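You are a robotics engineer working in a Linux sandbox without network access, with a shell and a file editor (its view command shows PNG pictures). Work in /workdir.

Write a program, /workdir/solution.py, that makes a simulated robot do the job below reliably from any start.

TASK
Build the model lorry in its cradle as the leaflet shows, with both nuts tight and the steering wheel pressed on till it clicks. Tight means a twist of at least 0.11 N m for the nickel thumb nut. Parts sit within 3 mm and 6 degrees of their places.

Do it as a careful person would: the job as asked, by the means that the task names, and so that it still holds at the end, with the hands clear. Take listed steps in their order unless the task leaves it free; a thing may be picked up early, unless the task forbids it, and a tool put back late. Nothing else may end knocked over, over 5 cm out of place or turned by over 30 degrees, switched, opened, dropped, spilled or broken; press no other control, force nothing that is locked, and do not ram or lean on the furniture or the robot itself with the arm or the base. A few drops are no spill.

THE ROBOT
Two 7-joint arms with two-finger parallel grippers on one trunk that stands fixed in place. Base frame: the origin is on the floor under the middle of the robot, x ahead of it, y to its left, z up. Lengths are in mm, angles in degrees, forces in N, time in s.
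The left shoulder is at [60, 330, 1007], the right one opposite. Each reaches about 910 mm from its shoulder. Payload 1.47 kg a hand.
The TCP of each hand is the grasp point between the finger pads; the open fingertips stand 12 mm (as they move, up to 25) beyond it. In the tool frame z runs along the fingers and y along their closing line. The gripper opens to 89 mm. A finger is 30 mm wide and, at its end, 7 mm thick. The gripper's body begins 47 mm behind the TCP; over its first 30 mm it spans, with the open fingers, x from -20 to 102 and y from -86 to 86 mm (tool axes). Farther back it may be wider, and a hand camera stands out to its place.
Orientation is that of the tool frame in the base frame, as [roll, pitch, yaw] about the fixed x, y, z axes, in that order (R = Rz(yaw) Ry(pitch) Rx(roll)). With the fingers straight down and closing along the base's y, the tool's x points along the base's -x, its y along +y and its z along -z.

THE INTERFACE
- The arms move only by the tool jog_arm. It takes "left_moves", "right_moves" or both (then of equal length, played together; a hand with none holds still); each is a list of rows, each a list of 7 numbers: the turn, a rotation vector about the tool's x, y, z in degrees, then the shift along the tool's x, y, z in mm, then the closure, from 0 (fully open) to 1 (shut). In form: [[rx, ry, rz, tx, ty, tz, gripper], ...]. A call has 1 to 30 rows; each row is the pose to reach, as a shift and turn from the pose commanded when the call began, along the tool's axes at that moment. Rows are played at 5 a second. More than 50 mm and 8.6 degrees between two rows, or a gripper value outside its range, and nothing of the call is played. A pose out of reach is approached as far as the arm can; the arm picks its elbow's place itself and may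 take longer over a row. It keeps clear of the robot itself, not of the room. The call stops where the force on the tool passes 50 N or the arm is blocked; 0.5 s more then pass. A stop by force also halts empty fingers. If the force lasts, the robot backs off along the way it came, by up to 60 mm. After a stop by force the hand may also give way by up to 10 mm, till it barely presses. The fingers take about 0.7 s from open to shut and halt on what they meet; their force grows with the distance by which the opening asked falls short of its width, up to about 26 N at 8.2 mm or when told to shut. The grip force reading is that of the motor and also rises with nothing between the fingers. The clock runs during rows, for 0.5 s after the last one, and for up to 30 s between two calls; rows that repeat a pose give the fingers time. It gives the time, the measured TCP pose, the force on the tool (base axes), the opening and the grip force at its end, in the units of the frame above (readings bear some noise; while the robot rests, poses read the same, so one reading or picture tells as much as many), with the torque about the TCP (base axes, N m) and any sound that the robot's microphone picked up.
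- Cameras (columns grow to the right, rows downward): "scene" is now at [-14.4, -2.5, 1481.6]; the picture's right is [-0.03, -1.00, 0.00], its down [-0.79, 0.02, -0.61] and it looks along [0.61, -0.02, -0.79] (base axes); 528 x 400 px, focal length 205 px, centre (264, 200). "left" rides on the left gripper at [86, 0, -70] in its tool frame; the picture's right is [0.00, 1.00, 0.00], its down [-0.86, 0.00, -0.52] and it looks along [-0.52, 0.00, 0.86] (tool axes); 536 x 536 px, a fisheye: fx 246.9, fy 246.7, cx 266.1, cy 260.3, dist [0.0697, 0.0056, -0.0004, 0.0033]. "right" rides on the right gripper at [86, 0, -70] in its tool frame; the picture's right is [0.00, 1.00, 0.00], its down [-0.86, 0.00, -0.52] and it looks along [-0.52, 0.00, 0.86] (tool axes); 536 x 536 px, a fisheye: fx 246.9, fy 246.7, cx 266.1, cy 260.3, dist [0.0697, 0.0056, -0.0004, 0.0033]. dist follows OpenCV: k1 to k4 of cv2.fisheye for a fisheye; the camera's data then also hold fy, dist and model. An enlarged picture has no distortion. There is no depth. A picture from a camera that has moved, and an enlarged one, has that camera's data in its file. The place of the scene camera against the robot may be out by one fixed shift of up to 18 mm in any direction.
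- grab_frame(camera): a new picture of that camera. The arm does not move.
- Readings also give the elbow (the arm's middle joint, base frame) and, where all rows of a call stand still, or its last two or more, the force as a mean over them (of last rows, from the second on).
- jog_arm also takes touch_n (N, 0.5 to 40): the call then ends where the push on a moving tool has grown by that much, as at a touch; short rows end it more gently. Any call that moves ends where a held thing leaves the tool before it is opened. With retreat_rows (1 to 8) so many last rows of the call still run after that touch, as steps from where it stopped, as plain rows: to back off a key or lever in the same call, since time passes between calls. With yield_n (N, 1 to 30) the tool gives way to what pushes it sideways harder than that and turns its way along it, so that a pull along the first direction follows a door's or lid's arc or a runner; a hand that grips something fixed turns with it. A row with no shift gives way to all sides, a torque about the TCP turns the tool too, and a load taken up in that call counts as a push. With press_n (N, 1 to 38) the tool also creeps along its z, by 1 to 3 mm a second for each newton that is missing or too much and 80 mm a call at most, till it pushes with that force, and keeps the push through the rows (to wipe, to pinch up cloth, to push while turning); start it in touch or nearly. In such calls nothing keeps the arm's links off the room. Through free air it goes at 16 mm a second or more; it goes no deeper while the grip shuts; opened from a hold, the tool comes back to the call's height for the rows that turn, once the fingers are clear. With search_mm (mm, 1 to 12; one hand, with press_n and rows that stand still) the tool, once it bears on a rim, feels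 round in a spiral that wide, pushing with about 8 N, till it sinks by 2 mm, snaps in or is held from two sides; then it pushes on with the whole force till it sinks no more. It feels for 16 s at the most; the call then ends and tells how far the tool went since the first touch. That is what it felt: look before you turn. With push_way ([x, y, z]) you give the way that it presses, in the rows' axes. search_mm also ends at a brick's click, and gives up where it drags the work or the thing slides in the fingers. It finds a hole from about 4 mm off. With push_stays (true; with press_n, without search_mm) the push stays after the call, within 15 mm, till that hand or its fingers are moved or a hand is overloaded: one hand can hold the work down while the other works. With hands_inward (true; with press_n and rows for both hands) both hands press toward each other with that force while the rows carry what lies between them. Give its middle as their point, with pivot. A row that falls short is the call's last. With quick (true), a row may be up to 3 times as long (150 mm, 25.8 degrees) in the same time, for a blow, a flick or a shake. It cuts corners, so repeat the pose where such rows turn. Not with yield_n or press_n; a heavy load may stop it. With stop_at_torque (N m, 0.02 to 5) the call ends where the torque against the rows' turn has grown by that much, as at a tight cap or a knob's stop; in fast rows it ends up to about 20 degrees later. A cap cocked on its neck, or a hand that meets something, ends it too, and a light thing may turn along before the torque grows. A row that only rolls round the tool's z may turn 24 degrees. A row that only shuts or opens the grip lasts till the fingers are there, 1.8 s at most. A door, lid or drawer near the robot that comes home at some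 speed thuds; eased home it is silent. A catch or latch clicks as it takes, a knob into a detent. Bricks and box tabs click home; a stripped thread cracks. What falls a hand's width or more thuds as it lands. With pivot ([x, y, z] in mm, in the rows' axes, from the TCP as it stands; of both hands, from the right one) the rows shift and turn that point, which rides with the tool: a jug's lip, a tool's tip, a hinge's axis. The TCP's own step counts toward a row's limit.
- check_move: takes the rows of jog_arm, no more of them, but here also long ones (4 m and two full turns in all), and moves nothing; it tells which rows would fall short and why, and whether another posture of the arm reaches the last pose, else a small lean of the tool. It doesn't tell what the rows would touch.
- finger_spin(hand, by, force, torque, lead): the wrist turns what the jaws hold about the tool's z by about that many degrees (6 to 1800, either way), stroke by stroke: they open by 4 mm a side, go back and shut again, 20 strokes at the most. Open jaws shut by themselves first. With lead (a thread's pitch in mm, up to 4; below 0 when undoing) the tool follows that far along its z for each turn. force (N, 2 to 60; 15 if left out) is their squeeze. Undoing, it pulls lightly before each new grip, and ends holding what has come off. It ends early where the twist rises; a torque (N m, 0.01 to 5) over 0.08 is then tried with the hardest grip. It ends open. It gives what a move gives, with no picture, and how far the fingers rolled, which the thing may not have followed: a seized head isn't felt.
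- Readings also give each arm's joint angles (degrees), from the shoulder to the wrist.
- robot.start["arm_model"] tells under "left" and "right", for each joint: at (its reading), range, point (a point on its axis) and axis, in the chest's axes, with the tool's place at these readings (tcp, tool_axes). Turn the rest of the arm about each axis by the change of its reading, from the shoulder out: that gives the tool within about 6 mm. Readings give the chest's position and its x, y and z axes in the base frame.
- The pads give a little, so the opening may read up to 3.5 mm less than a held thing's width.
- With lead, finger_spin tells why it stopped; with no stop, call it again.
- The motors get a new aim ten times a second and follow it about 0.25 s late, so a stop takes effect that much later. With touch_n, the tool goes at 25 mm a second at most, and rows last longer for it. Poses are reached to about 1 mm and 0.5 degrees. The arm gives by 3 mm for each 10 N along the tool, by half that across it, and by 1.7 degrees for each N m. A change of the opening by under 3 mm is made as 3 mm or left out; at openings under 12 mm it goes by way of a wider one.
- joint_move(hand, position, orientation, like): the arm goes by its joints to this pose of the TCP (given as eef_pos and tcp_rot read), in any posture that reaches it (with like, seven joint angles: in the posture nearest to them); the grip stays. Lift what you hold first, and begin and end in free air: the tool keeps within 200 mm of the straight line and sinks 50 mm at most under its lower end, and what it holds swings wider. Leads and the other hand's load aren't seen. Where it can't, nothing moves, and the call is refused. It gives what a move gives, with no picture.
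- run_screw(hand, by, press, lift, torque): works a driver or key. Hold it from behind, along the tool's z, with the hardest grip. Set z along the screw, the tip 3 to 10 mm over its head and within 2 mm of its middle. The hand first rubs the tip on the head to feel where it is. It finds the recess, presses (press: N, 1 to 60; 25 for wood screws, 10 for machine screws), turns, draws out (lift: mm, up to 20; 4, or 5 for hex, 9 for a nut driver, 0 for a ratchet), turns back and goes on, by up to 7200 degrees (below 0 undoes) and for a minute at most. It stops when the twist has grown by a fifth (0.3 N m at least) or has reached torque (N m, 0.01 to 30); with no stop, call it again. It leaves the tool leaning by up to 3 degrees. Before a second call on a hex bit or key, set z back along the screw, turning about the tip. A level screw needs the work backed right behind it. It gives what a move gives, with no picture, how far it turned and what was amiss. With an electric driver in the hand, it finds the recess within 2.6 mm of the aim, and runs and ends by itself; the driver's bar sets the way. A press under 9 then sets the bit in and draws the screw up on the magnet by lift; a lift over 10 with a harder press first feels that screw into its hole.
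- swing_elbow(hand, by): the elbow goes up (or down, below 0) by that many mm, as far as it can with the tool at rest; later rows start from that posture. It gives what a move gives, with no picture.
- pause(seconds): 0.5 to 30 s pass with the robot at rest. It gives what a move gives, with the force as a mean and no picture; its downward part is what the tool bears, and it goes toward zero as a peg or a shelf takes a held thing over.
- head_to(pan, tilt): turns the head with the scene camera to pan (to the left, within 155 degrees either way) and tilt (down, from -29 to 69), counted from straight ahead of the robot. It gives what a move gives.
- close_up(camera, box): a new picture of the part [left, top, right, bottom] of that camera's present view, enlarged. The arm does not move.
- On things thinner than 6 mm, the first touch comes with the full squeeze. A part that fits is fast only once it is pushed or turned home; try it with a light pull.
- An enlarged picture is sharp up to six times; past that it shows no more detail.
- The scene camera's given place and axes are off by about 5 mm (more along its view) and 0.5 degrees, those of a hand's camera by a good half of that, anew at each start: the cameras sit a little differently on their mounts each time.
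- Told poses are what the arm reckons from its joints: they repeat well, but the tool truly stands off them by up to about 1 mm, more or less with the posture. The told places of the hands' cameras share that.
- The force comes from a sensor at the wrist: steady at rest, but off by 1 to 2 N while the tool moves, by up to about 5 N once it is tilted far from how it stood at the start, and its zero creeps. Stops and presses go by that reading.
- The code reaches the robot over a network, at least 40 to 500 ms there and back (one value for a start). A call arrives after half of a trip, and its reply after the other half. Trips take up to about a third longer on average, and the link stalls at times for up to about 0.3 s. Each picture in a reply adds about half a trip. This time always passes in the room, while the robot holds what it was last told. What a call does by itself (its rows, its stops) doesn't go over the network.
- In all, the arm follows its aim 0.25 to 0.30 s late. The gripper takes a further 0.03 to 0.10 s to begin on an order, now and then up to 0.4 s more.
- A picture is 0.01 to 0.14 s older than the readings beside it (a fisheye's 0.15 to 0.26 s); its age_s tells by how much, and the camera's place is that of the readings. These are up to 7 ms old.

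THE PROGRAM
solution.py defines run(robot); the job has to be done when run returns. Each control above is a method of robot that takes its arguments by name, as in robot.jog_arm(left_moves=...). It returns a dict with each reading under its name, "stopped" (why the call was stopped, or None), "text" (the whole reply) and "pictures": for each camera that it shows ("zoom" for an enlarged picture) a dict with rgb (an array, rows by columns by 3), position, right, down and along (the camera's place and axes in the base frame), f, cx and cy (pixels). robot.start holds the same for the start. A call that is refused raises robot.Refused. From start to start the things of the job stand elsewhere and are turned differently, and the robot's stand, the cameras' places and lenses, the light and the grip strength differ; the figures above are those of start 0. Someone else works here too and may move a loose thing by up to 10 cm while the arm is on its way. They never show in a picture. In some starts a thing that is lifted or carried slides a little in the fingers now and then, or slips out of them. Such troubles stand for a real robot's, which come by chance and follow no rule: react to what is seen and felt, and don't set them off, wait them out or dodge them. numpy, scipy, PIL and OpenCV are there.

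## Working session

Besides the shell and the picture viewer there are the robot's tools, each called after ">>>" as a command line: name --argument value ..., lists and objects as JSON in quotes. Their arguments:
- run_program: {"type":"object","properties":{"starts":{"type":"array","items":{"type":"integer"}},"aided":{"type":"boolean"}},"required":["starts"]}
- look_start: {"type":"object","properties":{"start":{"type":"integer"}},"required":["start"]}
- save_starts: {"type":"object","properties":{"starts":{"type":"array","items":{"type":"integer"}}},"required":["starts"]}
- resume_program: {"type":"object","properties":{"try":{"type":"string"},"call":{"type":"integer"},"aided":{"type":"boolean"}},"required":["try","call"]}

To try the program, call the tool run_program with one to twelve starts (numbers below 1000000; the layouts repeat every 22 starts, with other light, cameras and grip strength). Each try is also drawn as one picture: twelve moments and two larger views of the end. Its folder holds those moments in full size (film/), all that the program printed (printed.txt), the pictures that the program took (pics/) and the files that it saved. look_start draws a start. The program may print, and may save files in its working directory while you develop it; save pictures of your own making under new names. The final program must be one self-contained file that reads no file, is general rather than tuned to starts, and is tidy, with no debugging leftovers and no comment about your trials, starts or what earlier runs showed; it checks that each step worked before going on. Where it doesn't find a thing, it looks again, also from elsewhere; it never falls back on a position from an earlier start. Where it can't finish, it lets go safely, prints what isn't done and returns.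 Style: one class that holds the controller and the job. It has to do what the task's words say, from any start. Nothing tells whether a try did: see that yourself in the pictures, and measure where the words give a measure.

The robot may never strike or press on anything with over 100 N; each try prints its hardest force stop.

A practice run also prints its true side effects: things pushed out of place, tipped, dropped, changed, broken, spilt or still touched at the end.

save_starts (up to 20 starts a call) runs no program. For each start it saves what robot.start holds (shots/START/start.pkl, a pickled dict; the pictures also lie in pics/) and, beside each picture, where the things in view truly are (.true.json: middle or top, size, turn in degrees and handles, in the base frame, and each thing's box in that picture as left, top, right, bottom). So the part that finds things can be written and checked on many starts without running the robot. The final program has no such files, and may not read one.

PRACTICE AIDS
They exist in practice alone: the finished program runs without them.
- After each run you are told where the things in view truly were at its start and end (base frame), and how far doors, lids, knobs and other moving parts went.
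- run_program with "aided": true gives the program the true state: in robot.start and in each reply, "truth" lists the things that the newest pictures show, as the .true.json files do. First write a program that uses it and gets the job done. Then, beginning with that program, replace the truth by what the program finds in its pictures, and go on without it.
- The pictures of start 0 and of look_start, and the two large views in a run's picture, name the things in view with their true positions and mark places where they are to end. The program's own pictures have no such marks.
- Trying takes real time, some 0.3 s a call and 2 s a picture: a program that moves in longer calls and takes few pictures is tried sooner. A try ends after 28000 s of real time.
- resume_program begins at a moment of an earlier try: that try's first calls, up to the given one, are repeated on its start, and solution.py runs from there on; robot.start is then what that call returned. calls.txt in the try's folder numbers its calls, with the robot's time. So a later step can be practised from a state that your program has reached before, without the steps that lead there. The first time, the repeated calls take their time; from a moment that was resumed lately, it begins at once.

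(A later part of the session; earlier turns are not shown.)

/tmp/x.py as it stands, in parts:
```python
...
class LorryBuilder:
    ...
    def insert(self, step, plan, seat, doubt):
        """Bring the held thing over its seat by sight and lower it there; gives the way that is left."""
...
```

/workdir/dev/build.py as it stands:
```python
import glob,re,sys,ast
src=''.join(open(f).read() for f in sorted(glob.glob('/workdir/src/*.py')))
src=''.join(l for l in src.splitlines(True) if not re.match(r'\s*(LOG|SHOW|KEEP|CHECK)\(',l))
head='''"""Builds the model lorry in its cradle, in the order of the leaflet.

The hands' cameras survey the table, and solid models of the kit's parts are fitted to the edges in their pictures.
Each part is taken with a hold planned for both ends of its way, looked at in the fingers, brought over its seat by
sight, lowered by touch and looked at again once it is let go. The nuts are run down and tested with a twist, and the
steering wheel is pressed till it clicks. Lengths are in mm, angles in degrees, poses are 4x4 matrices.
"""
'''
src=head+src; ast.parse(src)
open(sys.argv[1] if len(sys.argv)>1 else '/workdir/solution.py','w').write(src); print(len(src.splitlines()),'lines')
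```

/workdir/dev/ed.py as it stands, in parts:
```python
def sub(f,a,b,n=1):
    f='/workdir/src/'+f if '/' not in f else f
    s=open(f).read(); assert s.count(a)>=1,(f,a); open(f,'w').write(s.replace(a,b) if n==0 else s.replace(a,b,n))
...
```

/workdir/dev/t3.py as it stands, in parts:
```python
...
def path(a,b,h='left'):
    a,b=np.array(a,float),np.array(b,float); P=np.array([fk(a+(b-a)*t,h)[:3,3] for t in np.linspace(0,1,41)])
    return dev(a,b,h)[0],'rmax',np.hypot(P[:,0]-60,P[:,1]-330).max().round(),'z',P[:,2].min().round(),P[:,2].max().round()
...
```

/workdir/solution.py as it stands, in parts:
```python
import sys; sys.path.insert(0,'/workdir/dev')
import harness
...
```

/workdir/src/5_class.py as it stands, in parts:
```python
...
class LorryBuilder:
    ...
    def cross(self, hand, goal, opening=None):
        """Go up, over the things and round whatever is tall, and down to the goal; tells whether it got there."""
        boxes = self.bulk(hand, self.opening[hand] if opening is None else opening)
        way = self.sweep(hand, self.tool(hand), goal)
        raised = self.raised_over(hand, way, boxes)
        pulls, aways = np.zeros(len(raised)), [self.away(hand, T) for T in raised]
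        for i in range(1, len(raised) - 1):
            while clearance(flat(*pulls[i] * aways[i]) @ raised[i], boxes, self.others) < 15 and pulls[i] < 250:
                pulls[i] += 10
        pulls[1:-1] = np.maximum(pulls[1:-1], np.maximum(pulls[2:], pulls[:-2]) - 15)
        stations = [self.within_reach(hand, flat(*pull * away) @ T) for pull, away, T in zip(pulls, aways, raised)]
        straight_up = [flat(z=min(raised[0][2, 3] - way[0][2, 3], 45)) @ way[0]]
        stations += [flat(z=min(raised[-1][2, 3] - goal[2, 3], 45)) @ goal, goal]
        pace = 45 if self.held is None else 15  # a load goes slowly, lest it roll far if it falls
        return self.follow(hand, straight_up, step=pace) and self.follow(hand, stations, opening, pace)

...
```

```bash
cd /workdir; cat src/7_job.py
```

```text
    # ------------------------------------------------------------ planning

    def plan(self, thing, goals, start=None, roughly=False):
        """The best hand and hold to bring a thing from where it is (or from start) to one of the goals, or None."""
        kind, start = thing.kind, thing.pose if start is None else start
        if kind.holds is None:
            kind.holds = [holds for frame, width in kind.pinches for holds in holds_of(kind, frame, width)]
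        choices = kind.holds + (slanted_holds(kind, start) if roughly else [])
        around, own = self.surroundings(thing), thinned(kind.shape.cloud, kind.middle)
        ends = (start @ kind.alike, combined(np.array(goals), kind.alike))
        clouds = [thinned(around[around[:, 2] > moved(T, own)[:, 2].min() - 25], moved(T, kind.middle))
                  for T in (start, np.mean(goals, axis=0))]
        clouds[0] -= 0.8 * UP  # the fingertips may come down close to what the thing lies on
        tilts = [[tilt_of(-poses[:, :3, :3] @ holds.turn[:3, 2]) for poses in ends] for holds in choices]
        bounds = [holds.costs.min() + sum(map(min, pair)) / 12 for holds, pair in zip(choices, tilts)]
        best = None
        for number, hand in itertools.product(np.argsort(bounds), HANDS):
            limit = 30 if best is None else best.cost - 0.05
            usable = [np.flatnonzero(tilt < min(MOST_TILT, tilt.min() + 35)) for tilt in tilts[number]]
            if bounds[number] >= limit or not all(map(len, usable)):
                continue
            usable_ends = [poses[i] for poses, i in zip(ends, usable)]
            found = self.best_hold(hand, choices[number], usable_ends, [*clouds, own], limit)
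            if found is not None:
                best, (goal, turn) = found, divmod(usable[1][found.target], len(kind.alike))
                vars(best).update(thing=thing, goals=goals, goal=goal, turn=kind.alike[turn], roughly=roughly)
        LOG('plan', kind.name, best and (best.hand, 'c%.1f w%d' % (best.cost, best.width), 'tip', moved(best.grip, (0, 0, tip_of(best.width))), angles_of(best.source @ best.grip), angles_of(goals[best.goal] @ best.turn @ best.grip), 'goal %d room %.1f' % (best.goal, best.room)))
        return best

    def failures_at(self, tools):
        """How often a hold has failed at about each of these poses of the hand."""
        return sum(np.linalg.norm((tools - failed) @ (20, 0, 20, 1), axis=-1) < 12 for failed in self.failed_holds)

    def best_hold(self, hand, holds, ends, clouds, limit):
        """Of holds that point one way, the best under a limit of cost for one of the poses at each end, or None."""
        width, grips = holds.width, np.repeat([holds.turn], len(holds.places), axis=0)
        grips[:, :3, 3] = holds.places
        if any(stretch_of(self.shoulder[hand], poses @ grips[0]).min() > 720 for poses in ends):
            return None
        boxes, sides = hand_boxes(width, opening_for(width)), []
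        for poses, cloud in zip(ends, clouds):
            tools = poses @ grips[:, None]
            room = np.minimum(3 * (lowest_of(tools, boxes) - self.level) - 1.5, 20)
            sides.append((tools, strain_of(self.shoulder[hand], tools), room, boxes, cloud))
        tools, strains = sides[0][:2]
        strains += abs(wrap(heading(tools[..., :3, 0]) - heading(self.tool(hand)[:3, 0]))) / 300
        strains += 2.0 * self.failures_at(tools)
        open_boxes = hand_boxes(opening_for(width), opening_for(width))
        sides.append((grips[:, None], 0, np.full((len(grips), 1), 3.5), open_boxes, clouds[2]))
        found = cheapest(holds.costs + 0.5 * (hand != self.busy_hand), sides, limit)
        if found is None:
            return None
        cost, hold, (source, target, _) = found
        return SimpleNamespace(cost=cost, hand=hand, width=width, grip=grips[hold], source=ends[0][source],
                               target=target, room=clearance(tools[hold, source], boxes, clouds[0]),
                               shallow=holds.insets[hold] < 3)

    def free_spots(self, thing, near):
        """Places of the table with room for the thing, the handiest first."""
        room = cKDTree(self.surroundings(thing)[:, :2]).query(self.free_top[:, :2])[0] - thing.kind.size / 2
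        reach = np.linalg.norm(self.free_top[:, :2] - self.shoulder[self.nearest_hand(near)][:2], axis=1)
        costs = np.linalg.norm(self.free_top - near, axis=1) + abs(reach - 500) - 4 * np.minimum(room, 65)
        spots = []
        for spot in self.free_top[np.argsort(costs)][room[np.argsort(costs)] > min(15, room.max() - 15)]:
            if len(spots) < 6 and all(np.linalg.norm(spot - other) > 70 for other in spots):
                spots.append(spot)
        return spots

    def plan_removal(self, thing, ways, spots):
        """A plan to put the thing on one of the spots, tilted in one of the ways and headed anyhow, or None."""
        poses = combined(turns(UP, range(0, 360, 45)), ways)
        for spot in spots:
            plan = self.plan(thing, [over(spot, thing.kind, T, 4) for T in poses], roughly=True)
            if plan is not None:
                return plan
        return None

    def onward_cost(self, thing, start, routes):
        """The cost of bringing a thing from start to a goal of the first route that there is a hold for."""
        for number, goals in enumerate(routes):
            plan = self.plan(thing, goals, start)
            if plan is not None:
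                return plan.cost + 5 * number
        return np.inf

    def plan_stopover(self, thing, routes):
        """A plan to put the thing on a free spot, or None.

        It is to stand there upright, or else lie there as it does now, so that another hold takes it on by one of
        the routes. Failing that, it is to be more upright than it is, or at least to lie in the open.
        """
        kind, spots = thing.kind, self.free_spots(thing, (thing.pose[:3, 3] + routes[0][0][:3, 3]) / 2)
        board, yaws = kind in BOARDS, np.arange(0, 1 if kind.spin is UP else kind.period, 45)
        for upright, spot in itertools.product((False,) if board else (True, False), spots):
            places = rests = stands = [flat(*spot, yaw) for yaw in yaws]
            if not upright:
                places = [over(spot, kind, T, 4) for T in turns(UP, range(0, 180 if board else 360, 45)) @ thing.pose]
                rests = [over(spot, kind, levelled(kind, T), 0) for T in places]
            if self.plan(thing, places, roughly=True) is not None:
                onward = routes if upright or board else routes + [stands]
                costs = [self.onward_cost(thing, T, onward) for T in rests]
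                places = [T for T, cost in zip(places, costs) if cost < min(costs) + 2]
                plan = self.plan(thing, places, roughly=True) if places else None
                if plan is not None:
                    return plan
        spots = spots[self.searches % 3:] or spots
        for tilt in () if board else np.arange(20, tilt_of(thing.pose[:3, 2]) - 24, 14):
            ways = np.concatenate([turns(axis, (tilt, -tilt)) for axis in (AHEAD, LEFT)])[:1 if kind.spin is UP else 4]
            plan = self.plan_removal(thing, ways, spots[:2])
            if plan is not None:
                return plan
        elsewhere = [spot for spot in spots if gap_between(flat(*spot), thing.pose)[0] > 50]
        return self.plan_removal(thing, thing.pose[None], elsewhere)

    def plan_clearing(self, thing):
        """A plan to take a loose part that stands close beside a thing to a free spot, or None."""
        points = cKDTree(moved(thing.pose, thing.kind.shape.cloud)[:, :2])
        for other in self.things_but(thing, self.cradle, *self.of_kind(HOLDER), *filter(self.in_holder, self.things)):
            if other.seat is None and points.query(moved(other.pose, other.kind.shape.cloud)[:, :2])[0].min() < 25:
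                plan = self.plan_removal(other, other.pose[None], self.free_spots(other, other.pose[:3, 3]))
                if plan is not None:
                    return plan
        return None

    def plan_drag(self, thing):
        """A hand, its pose with the shut fingertips on top of a thing, and a shift towards the open; or None."""
        points, middle = moved(thing.pose, thing.kind.shape.cloud[::3]), moved(thing.pose, thing.kind.middle)
        around, spot = thinned(self.surroundings(thing), middle), self.free_spots(thing, middle)[0]
        obstacles = cKDTree(around[around[:, 2] > points[:, 2].min() + 2, :2])

        def merit(shift):
            gaps = np.minimum(obstacles.query(points[:, :2] + np.outer((0.3, 0.6, 1), shift[:2])[:, None])[0], 30)
            return gaps.mean() + gaps.min(1).mean() - radius_of(middle + shift - spot) / 20

        tops = [max(points[radius_of(points - point) < 4], key=lambda near: near[2])
                for point in points[::len(points) // 30 + 1]]
        ways = list(itertools.product(tops, range(0, 360, 30), (-40, -20, 0, 20, 40)))
        tools = np.array([[tool_pose(top + 2 * UP, yaw, lean) @ flat(15 * np.sign(lean), 0, -tip_of(0))]
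                          for top, yaw, lean in ways])
        costs = np.array([radius_of(top - middle) / 8 for top, _, _ in ways]) + 2 * self.failures_at(tools[:, 0])
        boxes = hand_boxes(0, 0)
        for shift in sorted(45 * turns(UP, range(0, 360, 15))[:, :3, 0], key=merit)[:-6:-1]:
            for hand in sorted(HANDS, key=lambda hand: hand != self.nearest_hand(middle)):
                room = np.full((len(ways), 1), 20.0)
                sides = [(poses, strain_of(self.shoulder[hand], poses) / 3, room.copy(), boxes, around)
                         for poses in (tools, flat(*shift / 2) @ tools, flat(*shift) @ tools)]
                found = cheapest(costs, sides, 30)
                if found is not None:
                    LOG('drag', hand, shift, found[0], ways[found[1]])
                    return hand, tools[found[1], 0], shift
        return None

    # ------------------------------------------------------------ looking closely

    def screens(self, near, *without):
        """The things round a pose that may hide what is being fitted."""
        return [(thing.kind.shape, thing.pose) for thing in self.things_but(self.held, *without)
                if gap_between(thing.pose, near)[0] < 180]

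    def portrait(self, hand, thing):
        """An enlarged picture of a thing."""
        return self.picture(hand, moved(thing.pose, thing.kind.middle), min(thing.kind.size + 35, 190))

    def refit(self, thing, view):
        """Correct the place and heading of a loose thing; tells whether it is seen well enough for that."""
        kind, screens = thing.kind, self.screens(thing.pose, thing)
        view = weighed(view, kind, self.things_but(thing))
        upright = tilt_of(thing.pose[:3, 2]) < 1
        turn, fits = 0 if upright and kind.spin is UP else 6, []
        places = (thing.pose, outline_match(view, view.evidence, kind.shape, thing.pose, 22)[1])
        guesses = [search(kind.shape, T @ flat(yaw=way), [view], (6, 6, 0, 0, 0, turn), screens, 0.8)[0]
                   for T in places for way in (HALF_TURN if upright and kind.period == 360 else (0,))]
        for T in (thing.pose, *guesses):
            T, _ = refine(kind.shape, T, [view], (2, 2, 0.3, 0, 0, turn / 2), screens, 0.35)
            T, score = refine(kind.shape, T, [view], (1, 1, 0.3, 0, 0, turn / 4), screens, 0.15)
            fits.append((T, score * (outline_match(view, view.evidence, kind.shape, T, 0)[0] + 0.3)))
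        T, score = best_fit(fits)
        SHOW('refit ' + kind.name, view, [(kind.shape, T)], [f[1] for f in fits], T[:3, 3] - thing.pose[:3, 3], wrap(yaw_of(T) - yaw_of(thing.pose)))
        seen = score > (0.42 * kind.clarity if thing.untouched and kind not in BOARDS else 0.24)
        if seen:
            thing.pose = flat(z=thing.pose[2, 3] - T[2, 3]) @ T
        return seen

    def look_in_hand(self, hand, view=None, doubt=False):
        """Correct where the held thing sits in the fingers, in case it has slid; tells whether it is seen there."""
        thing = self.held
        thing.pose = self.tool(hand) @ inverse(thing.grip)
        if view is None or thing.kind.size < 35:
            view = self.portrait(hand, thing)
        close, shape, before = seen_from(view, view.tool), thing.kind.shape, inverse(thing.grip)

        def fit(reaches, play):
            T = before
            for reach in reaches:
                T, _ = search(shape, T, [close], reach, pitch=0.2 + reach[0] / 12)
            for grain in (0.2, 0.12):
                T, score = refine(shape, T, [close], (max(play, 0.5), 0.3, play, 0.05, play, 0.05), grain=grain)
            return T, score * np.sqrt(min(extent_of(shape, T, [close]) / extent_of(shape, before, [close]), 1))

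        edge_on = thing.kind in BOARDS and thing.width < 3  # only the jaws' width tells much of it then
        T, score = fit([], 0.25)
        best = score
        LOG('   kept', round(score, 2))
        for margin, reaches, play in () if edge_on else SLIDES:
            other, other_score = fit(reaches, play)
            merit = other_score - margin * (0.7 if doubt else 1)
            if merit > best and apparent_gap(shape, before, other, close) > 1:
                T, score, best = other, other_score, merit
                LOG('   apparent', round(apparent_gap(shape, before, T, close), 2), 'SLID')
        SHOW('hand ' + thing.kind.name, close, [(shape, T)], [score], (T - before)[:3, 3], turn_of(T @ thing.grip))
        seen = score > 0.25 and has_its_colour(close, thing.kind, T)
        if seen:
            thing.grip, thing.pose = inverse(T), view.tool @ T
        return seen or edge_on

    def guides_of(self, step):
        return [thing for kind in step.guides for thing in self.of_kind(kind) if thing.done or kind in (CRADLE, HOLDER)]

    def seat_pose(self, step, seat):
        return self.guides_of(step)[0].pose @ seat

    def goals_of(self, step):
        return [self.seat_pose(step, seat) for seat in step.seats]

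    def look_at_lorry(self, step, views):
        """Correct the pose of the step's guides and of all that is built on them."""
        guides = self.guides_of(step)
        if step.kind is ROOF and self.held is None:  # once it is on, the roof hides the cab
            guides += self.of_kind(BED, BONNET, RADIATOR)
        frame = guides[0].pose
        shape = merged([(thing.kind.shape, inverse(frame) @ thing.pose) for thing in guides])
        screens, rise = self.screens(frame, *guides), float(guides[0].kind is not HOLDER)
        T, _ = search(shape, frame, views, (3, 3, rise, 0, 0, 2), screens)
        T, _ = refine(shape, T, views, (1.5, 1.5, rise, 0, 0, 1), screens, 0.2)
        T, score = refine(shape, T, views, (1, 1, rise / 2, 0.1, 0.1, 0.5), screens, 0.12)
        SHOW('lorry', views[-1], [(shape, T)], score, (T - frame)[:3, 3], turn_of(T @ inverse(frame)), screens=screens)
        if score > 0.25:
            shift = flat(*T[:3, 3], yaw_of(T)) @ inverse(frame)
< truncated lines 240-418 >
... self.level, yaw_of(thing.pose))
        else:
            self.forget(thing)

    def put_aside(self, hand):
        """Put the held thing down on a free spot, tilted as it is."""
        thing, tool = self.held, self.tool(hand)
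        tools = []
        for spot in self.free_spots(thing, tool[:3, 3]):
            swung = flat(yaw=self.bearing(hand, spot) - self.bearing(hand, tool[:3, 3])) @ tool
            place = swung @ inverse(thing.grip)
            lowest = min(moved(place, thing.kind.shape.corners)[:, 2].min(), lowest_of(swung, self.bulk(hand, 0)[:-1]))
            tools.append(flat(*spot - np.r_[moved(place, thing.kind.middle)[:2], lowest]) @ swung)
        tool = min(tools, key=lambda tool: strain_of(self.shoulder[hand], tool) > 9)
        self.set_down(hand, self.within_reach(hand, tool) @ inverse(thing.grip), 18 + thing.kind.size / 4)

    def insert(self, step, plan, seat, doubt):
        """Bring the held thing over its seat by sight and lower it there; gives the way that is left."""
        hand, thing = plan.hand, self.held

        def aim(height):
            return flat(z=height) @ self.seat_pose(step, seat) @ plan.turn @ thing.grip

        def look():
            middle = moved(self.seat_pose(step, seat), thing.kind.middle) + step.entry / 2 * UP
            views.append(self.picture(hand, middle, 160))
            if not self.look_in_hand(hand, views[-1], doubt=doubt):
                raise Setback("the %s is not seen in the fingers" % thing.kind.name)
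            views[-1].screens.append((thing.kind.shape, thing.pose))
            self.look_at_lorry(step, views)
            LOG('error', (aim(0) - views[-1].tool)[:2, 3], turn_of(aim(0) @ inverse(views[-1].tool)))

        views = []
        back = -45 * direction(yaw_of(aim(0)))
        self.travel(hand, self.raised_clear(hand, flat(*back) @ aim(step.entry + 5)))
        look()
        self.travel(hand, aim(step.entry + 5))
        for _ in range(3):
            look()
            self.follow(hand, [aim(step.entry + 3)])
            if np.less(gap_between(aim(step.entry + 4), views[-1].tool), (3.5, 2)).all():
                break
        if abs(aim(0) - self.tool(hand))[:2, 3].max() > 0.6:
            self.follow(hand, [aim(step.entry + 3)])
        LOG('hover', (aim(0) - self.tool(hand))[:2, 3], turn_of(aim(0) @ inverse(self.tool(hand))))
        CHECK(locals())
        left = self.lower(hand, aim(step.rest + 0.3))
        LOG('down', round(left, 1), (self.tool(hand) - aim(0))[:3, 3])
        return left

    def fit_in(self, step, plan, seat):
        """Get the held thing onto its seat, or at least well into what guides it there."""
        for attempt in range(3):
            left = self.insert(step, plan, seat, attempt > 0)
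            if left < 2 or (attempt == 2 and left < min(step.entry - 4, 7)):
                return
            self.follow(plan.hand, [flat(z=step.entry + 5) @ self.tool(plan.hand)])
        raise Setback("the %s does not go onto its seat" % plan.thing.kind.name)

    def place(self, step, plan, seat):
        """Put the held thing on its seat, let go and look whether it sits."""
        hand, thing = plan.hand, self.held
        self.fit_in(step, plan, seat)
        self.release(hand, step.entry + 15)
        seen = self.seen_on_seat(step, thing, seat, hand, step.rest)
        if seen is None:
            self.forget(thing)
        if not seen:
            raise Setback("the %s is not home" % thing.kind.name)
        self.settle(step, thing, seat)

    def holder_steps(self, board):
        """Steps that stand a board in a free slot of the holder: upright or, if it is not in one yet, on its end."""
        if board.kind not in BOARDS or not self.of_kind(HOLDER):
            return []
        holder, length = self.of_kind(HOLDER)[0], board.kind.shape.corners[:, 0].max()
        others = self.cloud(board, holder)
        slots = [flat(0, y, 4) for _, y in BOARDS_IN_HOLDER
                 if np.linalg.norm(others - moved(holder.pose, (0, y, 12)), axis=1).min() > 12]
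        standing = abs(board.pose[2, 1]) < 0.2 and self.in_holder(board)
        ways = [np.eye(4)] if standing else [np.eye(4), pose((-14, 0, length), 90 * LEFT)]
        return [make_step(board.kind, (HOLDER,), [slot @ way for slot in slots], 8) for way in ways if slots]

    def stand_in_holder(self, board):
        """Stand a board in the holder, from where its faces can be taken; tells whether there was a way to."""
        for step in self.holder_steps(board):
            plan = self.plan(board, self.goals_of(step))
            if plan is not None:
                plan = self.pick(plan)
                self.fit_in(step, plan, step.seats[plan.goal])
                self.release(plan.hand, 40)
                self.forget(board)
                return True
        return False

    # ------------------------------------------------------------ fastening

    def press_on(self, step, wheel):
        """Press the steering wheel that stands on its column down with the fingertips till it clicks."""
        hand = self.nearest_hand(wheel.pose[:3, 3])
        bearing = self.bearing(hand, wheel.pose[:3, 3])
        yaw = bearing + wrap(yaw_of(self.cradle.pose) + 90 - bearing, 180)

        def aim(height):
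            return tool_pose(moved(self.seat_pose(step, wheel.seat), (0, 0, 9 + tip_of(7) + height)), yaw)

        self.travel(hand, aim(25), 7)
        self.look_at_lorry(step, [self.picture(hand, wheel.pose[:3, 3], 150)])
        self.follow(hand, [aim(9)], touch_n=3)
        touched, clicked = not self.follow(hand, [aim(-2)], step=1, touch_n=2), False
        LOG('touch', (self.tool(hand) - aim(0))[:3, 3])
        for force in (16, 24, 32):
            if touched and not clicked:
                self.play(hand, [self.tool(hand)] * 10, press_n=force)
                LOG('press', force, self.readings.get("heard"), (self.tool(hand) - aim(0))[:3, 3])
                clicked = "snap" in self.readings["heard"]
        self.follow(hand, [flat(z=20) @ self.tool(hand), aim(30)])
        self.set_jaws(hand, 30)
        if clicked:
            self.look_at_lorry(step, [self.picture(hand, wheel.pose[:3, 3], 150)])
        elif not (touched and self.seen_on_seat(step, wheel, wheel.seat, hand, -1)):
            self.forget(wheel)
            raise Setback("the steering wheel does not click home")
        wheel.done = True

    def roll(self, hand, angle, opening, step=22.0, sink=0, **options):
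        """Set the jaws, then turn the hand about its own axis; tells whether it went all the way."""
        self.opening[hand] = opening
        rows = [[0, 0, float(turn), 0, 0, sink * (turn != 0), 1 - opening / FULL_OPENING]
                for turn in np.linspace(0, angle, int(abs(angle) / step) + 2).tolist()]
        return not self.call("jog_arm", **{hand + "_moves": rows}, **options)["stopped"]

    def screw_down(self, step, nut):
        """Run a nut that stands on its stud down stroke by stroke, and turn it on till it resists a test twist."""
        hand = min(HANDS, key=lambda hand: stretch_of(self.shoulder[hand], tool_pose(nut.pose[:3, 3], 0)))

        def aim(height, yaw):
            return tool_pose(self.seat_pose(step, nut.seat)[:3, 3] + (tip_of(20) + height) * UP, yaw)

        def stroke(angle, height, **options):
            self.roll(hand, -140 - SENSE[hand] * self.joints(hand)[6], 25)
            self.follow(hand, [aim(floor + height, yaw_of(self.tool(hand)))])
            return self.roll(hand, angle, 0, **options)

        yaw = self.bearing(hand, nut.pose[:3, 3]) + 130
        self.travel(hand, aim(27, yaw), 26)
        self.look_at_lorry(step, [self.picture(hand, nut.pose[:3, 3], 150)])
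        self.follow(hand, [aim(22, yaw)])
        if not self.follow(hand, [aim(3, yaw)], step=3, touch_n=3):
            raise Setback("the fingers met something beside a nut")
        self.follow(hand, [aim(-2, yaw)], step=1, touch_n=2)
        floor, tight = (self.tool(hand) - aim(0, yaw))[2, 3], False
        LOG('floor', floor)
        self.follow(hand, [aim(floor + 2, yaw)])
        for _ in range(14):
            if not stroke(280, 2, sink=1, stop_at_torque=0.06):
                stroke(60, 1, step=3, stop_at_torque=FIRM_TWIST)
                tight = not stroke(45, 1, step=3, stop_at_torque=TEST_TWIST)
            if tight or self.width(hand) < 15:
                break
        self.set_jaws(hand, 25)
        self.follow(hand, [flat(z=25) @ self.tool(hand)])
        seen = self.seen_on_seat(step, nut, nut.seat, hand, 0 if tight else step.rest - 3)
        if tight and seen is not False:
            self.settle(step, nut, nut.seat)
            nut.done = True
        elif not tight and not seen:
            nut.seat = None
            if seen is None:
                self.forget(nut)
            raise Setback("a nut does not take the thread")

    # ------------------------------------------------------------ the job

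    def retrieve(self, step, seats):
        """Find a missing thing of a step. It may have fallen onto its seat, or have knocked something off."""
        thing, number = self.look_for(step.kind), RANK[step.kind.name]
        for seat in seats:
            if sits(step.kind, thing.pose, flat(z=step.rest) @ self.seat_pose(step, seat)):
                return self.settle(step, thing, seat)
        return self.inspect(LEAFLET[max(number - 2, 0):number])

    def drag_out(self, thing):
        """Draw a thing that no hold suits towards the open; it has to be found anew."""
        found = self.plan_drag(thing)
        if found is not None:
            hand, tool, shift = found
            self.failed_holds.append(tool)  # should the thing stay where it is, it is to be tried differently
            self.travel(hand, flat(z=15) @ tool, 0)
            if not self.follow(hand, [flat(z=-6) @ tool], step=1.5, touch_n=2):
                stations = [self.tool(hand)] * 8 + [flat(*shift) @ self.tool(hand)]
                self.follow(hand, stations, step=4, press_n=3, push_way=(-tool[2, :3]).tolist())
            self.follow(hand, [flat(z=25) @ self.tool(hand)])
        self.forget(thing)
        if found is None:
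            raise Setback("no hold suits the " + thing.kind.name)

    def carry_out(self, plan, thing):
        """Take a thing to the free spot that a plan names; with no plan, drag it some way."""
        if plan is None:
            return self.drag_out(thing)
        plan = self.pick(plan)
        return self.set_down(plan.hand, plan.goals[plan.goal] @ plan.turn)

    def in_the_way(self, thing):
        """Whether a thing has fallen onto the cradle."""
        return thing.seat is None and not thing.untouched and overlap(thing, self.cradle) > 0.3

    def advance(self):
        """Do the next thing that the leaflet needs."""
        step = next(step for step in LEAFLET if self.undone(step))
        kind = step.kind
        if self.held is not None:
            return self.put_aside(self.busy_hand)
        for thing in self.things:
            if thing.seat is not None and not thing.done:
                return (self.screw_down if kind is NUT else self.press_on)(step, thing)
            if thing.kind is not kind and self.in_the_way(thing):
                spots = self.free_spots(thing, thing.pose[:3, 3])
                return self.carry_out(self.plan_removal(thing, thing.pose[None], spots), thing)
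        loose = [thing for thing in self.of_kind(kind) if thing.seat is None]
        seats = [seat for seat in step.seats if not any(seat is thing.seat for thing in self.things)]
        goals = [self.seat_pose(step, seat) for seat in seats]
        if kind in BOARDS and not loose and self.missing(HOLDER) and self.searches % 3 < 2:
            return self.look_for(HOLDER)
        if self.missing(kind) and (self.last_seen is not None or not loose):
            return self.retrieve(step, seats)
        loose = [thing for thing in loose if self.in_the_way(thing)] or sorted(loose, key=lambda thing: thing.untouched)
        plans = list(filter(None, (self.plan(thing, goals) for thing in loose)))
        if plans:
            plan = self.pick(min(plans, key=lambda plan: (not plan.thing.untouched, plan.cost)))
            return self.place(step, plan, seats[plan.goal])
        if kind in BOARDS and self.missing(HOLDER):
            return self.look_for(HOLDER)
        if not any(map(self.stand_in_holder, loose)):
            plans = (self.plan_stopover(thing, [goals, *map(self.goals_of, self.holder_steps(thing))])
                     for thing in loose)
            self.carry_out(next(filter(None, plans), None) or self.plan_clearing(loose[0]), loose[0])
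        return None

    def recover(self):
        """After a setback: put down what is still held, and get the hand up."""
        hand = self.busy_hand
        if hand is None:
            return
        for _ in range(3):
            try:
                self.follow(hand, [self.within_reach(hand, flat(z=30) @ self.tool(hand))])
                if self.held is not None:
                    self.put_aside(hand)
                return
            except TROUBLES as trouble:
                print("Setback: %s." % trouble)
                LOG('SETBACK', trouble)

    def undone(self, step):
        """How many of a step's things are still to be fitted."""
        return len(step.seats) - sum(thing.done for thing in self.of_kind(step.kind))

    def persist(self, action, finished, tries):
        """Repeat an action till it is finished, recovering from setbacks."""
        for _ in range(tries):
            if finished() or self.vain_searches > 5:
                break
            CHECK()
            try:
                action()
            except TROUBLES as trouble:
                print("Setback: %s." % trouble)
                LOG('SETBACK', trouble)
                self.recover()
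        if not finished():
            raise Setback("too many setbacks")

    def build(self):
        self.persist(self.survey, lambda: len(self.free_top), 3)
        for number, step in enumerate(LEAFLET, 1):
            self.persist(self.advance, lambda: not any(map(self.undone, LEAFLET[:number])), 8 * len(step.seats) + 16)

    def withdraw(self):
        """Let go of what is held, and take the hands away."""
        try:
            self.recover()
            if self.busy_hand is not None:
                self.park(self.busy_hand)
        except TROUBLES as trouble:
            print("The hands could not be cleared: %s." % trouble)

    def run(self):
        try:
            self.build()
        except Setback as setback:
            print("Giving up: %s." % setback)
        self.withdraw()
        left = ["%d x %s" % (self.undone(step), step.kind.name) for step in LEAFLET if self.undone(step)]
        print("Not done: %s." % ", ".join(left) if left else "The lorry is built.")
        LOG('FINISHED', left)


def run(robot):
    LorryBuilder(robot).run()
```

```bash
cd /workdir; grep -n "Kind\|kind(" src/2_parts.py | head -40; sed -n '/^def kind\|^class Kind/,+25p' src/2_parts.py
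```

```text
143:def make_kind(name, shape, colour, pinches=(), count=1, period=180, flip=None, spin=None, clarity=1.0):
161:CRADLE = make_kind("cradle", cradle_shape(), "wood", period=360)
162:HOLDER = make_kind("board holder", holder_shape(), "wood")
163:WHEEL_SET = make_kind("wheel set", wheel_set_shape(), "black", [pinch("x", 4), pinch("x", 37.7)], 3, spin=LEFT)
164:CHASSIS = make_kind("chassis", chassis_shape(), "purple", [pinch("y", 44), pinch("z", 14, 16)], period=360)
165:BED = make_kind("load bed", bed_shape(), "cream", [pinch("y", 58), pinch("z", 1.5, 9.25)])
166:NUT = make_kind("nut", nut_shape(), "nickel", [pinch("y", 19)], 2, flip=LEFT, spin=UP, clarity=0.7)
167:END_BOARD = make_kind("end board", board_shape(20.7, 1), "purple",
169:SIDE_BOARD = make_kind("side board", board_shape(46.6, 3), "purple",
171:SEAT = make_kind("seat", seat_shape(), "red", [pinch("y", 32), pinch("x", 12)], period=360)
172:BONNET = make_kind("bonnet", bonnet_shape(), "teal", [pinch("y", 32), pinch("x", 38)])
173:RADIATOR = make_kind("radiator", radiator_shape(), "brass", [pinch("y", 36), pinch("x", 10)])
174:STEERING_WHEEL = make_kind("steering wheel", steering_wheel_shape(), "black",
176:CAB = make_kind("cab", cab_shape(), "cream", [pinch("y", 48), pinch("x", 40)])
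177:ROOF = make_kind("roof", roof_shape(), "teal", [pinch("y", 52), pinch("x", 44)])
```

```bash
cd /workdir; python3 dev/ev.py 070_start327 615 645 | cut -c1-220; python3 dev/ev.py 070_start327 485 520 | cut -c1-220
```

```text
622 down -0.0
624 placed steering wheel [0.91 0.91 0.91 0.53]
624 sits [0.46 0.01 0.31] [-0.06 0.35 -0] aside 0.5 rise 0.4
624 sits [0.46 0.01 0.31] [-0.06 0.35 -0] aside 0.5 rise 0.4
631 touch [0.02 -0.15 1.68]
632 press 16 snap [1.92 -1.15 -0.52]
634 plan cab (left, c2.0 w48, tip, [0, 0, 51], [96.56, -0, -0], [-45.55, -0, 0], goal 0 room 18.5) 
637 refit cab [0.88 0.88 0.88] [-0.43 -0.23 -0.42] -0.06
637 plan cab (left, c1.8 w48, tip, [0, 0, 51], [96.51, 0, -0], [-45.55, -0, 0], goal 0 room 18.9) 
643 grasp [0.04 -0.03 -0.07]
645 kept 0.76
485 placed side board [0.83 0.83 0.82 0.81 0.76 0.82 0.59 0.73]
485 sits [-0.26 -0.13 -0.17] [-0.09 0.08 -0.58] aside 0.3 rise -0.1
488 placed side board [0.79 0.79 0.79 0.81 0.57 0.63 0.6 0.59]
488 sits [-0.25 -0.14 0.06] [-0.18 0.52 -0.57] aside 0.2 rise 0.5
488 sits [-0.25 -0.14 0.06] [-0.18 0.52 -0.57] aside 0.2 rise 0.5
488 plan seat (left, c5.5 w32, tip, [10, -0, 5.17], [-49.48, -0, 0], [-44.56, -0, 0], goal 0 room 2.4) 
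491 refit seat [0.93 0.93 0.38 0.93 0.38] [-0.24 -0.48 -0.05] -0.42
491 plan seat (left, c6.1 w32, tip, [6, -0, 18.17], [-49.9, -0, 0], [-44.56, -0, 0], goal 0 room 5.3) 
498 SETBACK the fingers met something beside the seat
501 search seat [[474.19, 227.14, 746.39], [474.56, 226.91, 746.39], [474.45, 227.64, 750.93], [386.13, 368.74, 749.88], [523.07, 165.13, 759.71]]
510 locate seat 1.1 [473.52 226.75 746.39] 0.0
510 sits [159.58 -16.11 -42.9] [-0 0 -5.15] aside 160.4 rise -42.9
513 placed side board [0.74 0.74 0.72 0.57 0.36 0.36 0.36 0.52]
513 sits [-0.39 -0.16 0.11] [-0.11 -0.05 -0.54] aside 0.4 rise 0.2
516 placed side board [0.78 0.78 0.78 0.78 0.55 0.48 0.4 0.46]
516 sits [-0.62 -0.26 0.54] [0.15 0.16 -0.43] aside 0.7 rise 0.7
516 sits [-0.62 -0.26 0.54] [0.15 0.16 -0.43] aside 0.7 rise 0.7
519 placed side board [0.71 0.71 0.7 0.67 0.43 0.3 0.52 0.53]
519 sits [-0.47 -0.16 -0.2] [-0.04 -0.07 -0.05] aside 0.5 rise -0.1
```

```bash
cd /workdir; sed -n 238,420p src/7_job.py
```

```text
        if score > 0.25:
            shift = flat(*T[:3, 3], yaw_of(T)) @ inverse(frame)
            for thing in self.things:
                if thing is guides[0] or (thing.seat is not None and RANK[thing.kind.name] > RANK[guides[0].kind.name]):
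                    thing.pose = shift @ thing.pose

    def fit_on_seat(self, thing, goal, views):
        """Fit a thing at or a little over a goal, a board also beside it or leaning; gives its pose and the score."""
        shape, screens, fits = thing.kind.shape, self.screens(goal, thing), []
        guesses, board = [goal, thing.pose, flat(z=3) @ goal, flat(z=6) @ goal], thing.kind in BOARDS
        if board:
            guesses += [*(goal @ flat(y=side) for side in (-4, 4)), *goal @ turns(AHEAD, (-15, 15), 28)]
        for guess in guesses:
            T, _ = refine(shape, guess, views, (1.5, 1.5, 1.5, 1.5, 1.5, 1.5), screens, 0.3)
            T, score = refine(shape, T, views, (1, 1, 1, 1, 1, 1), screens, 0.15)
            if board:  # seen edge-on, any board fits well, but that tells little
                score *= np.sqrt(extent_of(shape, T, views) / extent_of(shape, goal, views))
            fits.append((T, score))
        T, score = best_fit(fits[:1] + [(T, score - 0.03) for T, score in fits[1:]])
        SHOW('placed ' + thing.kind.name, views[-1], [(shape, T)], [f[1] for f in fits], screens=screens)
        return T, score

    def seen_on_seat(self, step, thing, seat, hand, height=0.0):
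        """Look whether a thing is that high over its seat; None if it is not seen.

        A board is looked at from two places, and anything in doubt from three.
        """
        kind, start, wide, close = thing.kind, self.tool(hand), [], []
        aside = (thing.pose if kind in BOARDS else start)[:3, 1] * (1, 1, 0)
        off_plane = aside @ (start @ CAMERA_MOUNT - thing.pose)[:3, 3]
        for side in np.array([0, 55, -75]) * np.copysign(1, off_plane):
            if side:
                self.travel(hand, self.raised_clear(hand, flat(*side * aside) @ start @ flat(-20)))
            wide.append(self.picture(hand, moved(thing.pose, kind.middle), 150))
            close.append(self.portrait(hand, thing) if kind.size < 35 else wide[-1])
            self.look_at_lorry(step, wide)
            goal = flat(z=height) @ self.seat_pose(step, seat)
            T, score = self.fit_on_seat(thing, goal, close)
            if score > SURE * kind.clarity and sits(kind, T, goal) and (side or kind not in BOARDS):
                break
        if score < SEEN * kind.clarity:
            return None
        thing.pose = T
        return bool(sits(kind, T, goal))

    def settle(self, step, thing, seat):
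        """Note that a thing is on its seat, and done unless it has to be fastened."""
        thing.pose = flat(*thing.pose[:2, 3], self.seat_pose(step, seat)[2, 3], yaw_of(thing.pose))
        thing.seat, thing.done = seat, not step.rest

    def inspect(self, steps):
        """Look whether the things of the steps that are not fastened still sit on their seats."""
        for step in steps:
            for thing in self.of_kind(step.kind):
                if thing.done and not step.rest:
                    hand, middle = self.nearest_hand(thing.pose[:3, 3]), moved(thing.pose, thing.kind.middle)
                    self.travel(hand, self.raised_clear(hand, tool_pose(middle + 75 * UP, self.bearing(hand, middle))))
                    if not self.seen_on_seat(step, thing, thing.seat, hand):
                        self.forget(thing)
                        raise Setback("the %s has been knocked off its seat" % thing.kind.name)

    # ------------------------------------------------------------ picking and placing

    def approach(self, plan):
        """Look at the plan's thing from close by; gives the plan for the thing as it is seen there."""
        thing = plan.thing
        for _ in range(3):
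            hand, aim = plan.hand, plan.source @ plan.grip
            post, opening = flat(*45 * way_out(aim)) @ aim, min(max(plan.width + 24, 50), FULL_OPENING)
            if plan.width < 3:
                aside = np.sign(aim[:3, 1] @ (self.shoulder[hand] - aim[:3, 3]))
                post, opening = flat(z=25) @ aim @ flat(-20, 60 * aside), opening_for(plan.width)
            while moved(inverse(post @ CAMERA_MOUNT) @ thing.pose, thing.kind.shape.corners)[:, 2].min() < 55:
                post = post @ flat(z=-10)
            self.failed_holds.append(aim)  # it stays listed if the arm does not get there, or the thing is not seen
            self.travel(hand, self.raised_clear(hand, post, opening), opening)
            if not self.refit(thing, self.portrait(hand, thing)):
                if self.in_holder(thing) and thing.untouched:
                    self.forget(thing, *filter(self.in_holder, self.things), *self.of_kind(HOLDER))
                else:
                    self.forget(thing)
                raise Setback("the %s is not where it was" % thing.kind.name)
            self.failed_holds.pop()
            plan = self.plan(thing, plan.goals, roughly=plan.roughly)
            if plan is None:
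                raise Setback("no hold suits the " + thing.kind.name)
            if plan.hand == hand and np.less(gap_between(aim, plan.source @ plan.grip), (25, 25)).all():
                break
        return plan

    def pick(self, plan):
        """Take the plan's thing; gives the plan as it was carried out."""
        if plan.hand == self.busy_hand and abs(self.winding(plan.hand)) > 100:
            self.unwind(plan.hand)
        plan = self.approach(plan)
        thing, hand, aim = plan.thing, plan.hand, plan.source @ plan.grip
        lowest, way = lowest_of(aim, hand_boxes(plan.width, plan.width)), way_out(aim)
        lift = min(moved(thing.pose, thing.kind.shape.corners)[:, 2].max() + 8 - lowest, 45)
        opening = min(opening_for(plan.width) + np.clip(plan.room - 3, 0, 6), FULL_OPENING)
        self.travel(hand, flat(*lift * way) @ aim, opening)
        thing.untouched, self.likely_poses = False, [thing.pose, *plan.goals]
        arrived = self.follow(hand, [flat(*6 * way) @ aim], touch_n=3)
        if arrived and plan.shallow:
            self.follow(hand, [flat(z=-4) @ aim], step=1, touch_n=1.5)
        elif arrived:
            self.follow(hand, [aim], step=3, touch_n=3)
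        short = (self.tool(hand) - aim)[:3, 3]
        arrived = radius_of(short) < 3 and short[2] < (1.2 if plan.shallow else 3)
        if arrived:
            self.set_jaws(hand, max(plan.width - 10, 0))
        if not arrived or not max(plan.width - 4, 0.7) < self.width(hand) < plan.width + 2.5:
            self.set_jaws(hand, opening)
            self.follow(hand, [flat(*lift * way) @ aim])
            self.failed_holds.append(aim)
            self.forget(thing)
            raise Setback("the fingers %s the %s" % ("missed" if arrived else "met something beside", thing.kind.name))
        shift = (inverse(self.tool(hand)) @ plan.source - inverse(plan.grip))[:3, 3]
        LOG('grasp', shift, turn_of(inverse(self.tool(hand)) @ plan.source @ plan.grip), self.width(hand))
        thing.grip, thing.width, self.held = plan.grip @ flat(-shift[0], 0, -shift[2]), self.width(hand), thing
        return plan

    def load(self, hand):
        """The upward force and the tilting torque on a hand at rest."""
        return np.r_[self.readings[hand + "_force"][2], self.readings[hand + "_ft_torque"][:2]]

    def descend(self, hand, height, unloaded):
        """Go straight down to a height, easing past light catches; gives the way that is left and the push there."""
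        push = 0
        for turn in range(24):
            tool = self.tool(hand)
            if tool[2, 3] < height + 0.6:
                break
            if turn % 4 == 0:
                self.follow(hand, [flat(z=height - tool[2, 3]) @ tool], step=1, touch_n=2)
                continue
            self.play(hand, [flat(z=-1) @ tool] * 3)
            push, *torque = self.load(hand) - unloaded
            LOG('step', round(self.tool(hand)[2, 3] - height, 1), round(push, 1), np.round(torque, 2))
            if push > 3 or np.linalg.norm(torque) > 0.13:
                break
        return self.tool(hand)[2, 3] - height, push

    def lower(self, hand, goal):
        """Feel the way down to a pose, trying a step to each side where it catches; gives the way that is left."""
        unloaded, offset = self.load(hand), (goal - self.tool(hand))[:2, 3]
        sides = sorted(itertools.product(range(-2, 3), repeat=2), key=lambda side: np.linalg.norm(side - offset))
        here, tried, least = (0, 0), [], np.inf
        for _ in range(16):
            left, push = self.descend(hand, goal[2, 3], unloaded)
            if left < least - 0.7:
                least, tried = left, []
            tried.append(here)
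            untried = [side for side in sides[:4 if least < 2 else 7] if side not in tried]
            if left < 0.9 or not untried:
                break
            self.play(hand, [flat(*np.subtract(untried[0], here), 1 + max(push, 0) / 2.5) @ self.tool(hand)] * 2)
            here = untried[0]
            LOG('side', here, round(left, 1))
        return left

    def release(self, hand, clear, wider=0):
        """Open the jaws a little, or as much wider as there is room for, and draw the hand up."""
        thing, tool, opening = self.held, self.tool(hand), opening_for(self.width(hand))
        thing.pose, self.held = tool @ inverse(thing.grip), None
        floor = min(self.level + 1, lowest_of(tool, hand_boxes(opening, opening))) - 0.3
        for extra in range(wider, 0, -6):
            boxes = hand_boxes(opening, opening + extra)
            if lowest_of(tool, boxes) > floor and clearance(tool, boxes, self.surroundings(thing)) > 3:
                opening += extra
                break
        self.set_jaws(hand, opening)
        self.follow(hand, [flat(*clear * way_out(tool)) @ self.tool(hand)])

    def set_down(self, hand, place, height=18):
        """Put the held thing on the table by touch, from a height; unless it stands upright, it must be found anew."""
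        thing = self.held
        self.travel(hand, flat(z=height) @ place @ thing.grip)
        self.descend(hand, (place @ thing.grip)[2, 3] - 14, self.load(hand))
        self.release(hand, 35, 24)
        if tilt_of(thing.pose[:3, 2]) < 3 and abs(thing.pose[2, 3] - self.level) < 3 and thing.kind not in BOARDS:
            thing.pose = flat(*thing.pose[:2, 3], self.level, yaw_of(thing.pose))
        else:
            self.forget(thing)
```

```bash
cd /workdir; python3 - <<'E'
import sys; sys.path.insert(0,'/workdir/dev')
from ed import *
sub('src/5_class.py','''        pace = 45 if self.held is None else 15  # a load goes slowly, lest it roll far if it falls
''','''        pace = 15 if self.held is not None and self.held.kind is WHEEL_SET else 45  # dropped at speed, it rolls far
''')
E
grep -n "pace" src/5_class.py; python3 dev/build.py; awk 'length>120' solution.py | head; grep -n "LOG\|SHOW\|KEEP\|CHECK\|open(\|pickle\|truth" solution.py | head; python3 -m pyflakes solution.py 2>&1 | head; wc solution.py; sed -n 1,40p solution.py
```

```text
6:    return SimpleNamespace(rgb=picture["rgb"], pose=T, fx=picture["f"], fy=picture.get("fy", picture["f"]),
127:            lens = SimpleNamespace(**{**vars(self.lens[hand]), "pose": self.tool(hand) @ CAMERA_MOUNT})
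176:        yaws, leans, sides = np.linspace(first, last, count).T
178:        return list(map(tool_pose, np.linspace(start[:3, 3], end[:3, 3], count), yaws, leans.clip(-most, most), sides))
248:        pace = 15 if self.held is not None and self.held.kind is WHEEL_SET else 45  # dropped at speed, it rolls far
249:        return self.follow(hand, straight_up, step=pace) and self.follow(hand, stations, opening, pace)
2409 lines
python3.13: No module named pyflakes
  2409  15752 128201 solution.py
"""Builds the model lorry in its cradle, in the order of the leaflet.

The hands' cameras survey the table, and solid models of the kit's parts are fitted to the edges in their pictures.
Each part is taken with a hold planned for both ends of its way, looked at in the fingers, brought over its seat by
sight, lowered by touch and looked at again once it is let go. The nuts are run down and tested with a twist, and the
steering wheel is pressed till it clicks. Lengths are in mm, angles in degrees, poses are 4x4 matrices.
"""
import itertools
from types import SimpleNamespace

import cv2
import numpy as np
from numpy.lib.stride_tricks import sliding_window_view
from scipy.ndimage import center_of_mass, gaussian_filter, maximum_filter
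from scipy.optimize import least_squares
from scipy.spatial import ConvexHull, cKDTree
from scipy.spatial.transform import Rotation

AHEAD, LEFT, UP = np.eye(3)


# ---------------------------------------------------------------- poses and cameras

def wrap(angle, period=360.0):
    return (angle + period / 2) % period - period / 2


def pose(position=(0, 0, 0), turn=(0, 0, 0)):
    """A 4x4 pose from a position and a rotation vector in degrees."""
    T = np.eye(4)
    T[:3, :3] = Rotation.from_rotvec(turn, degrees=True).as_matrix()
    T[:3, 3] = position
    return T


def flat(x=0.0, y=0.0, z=0.0, yaw=0.0):
    """A level pose."""
    return pose((x, y, z), (0, 0, yaw))
```

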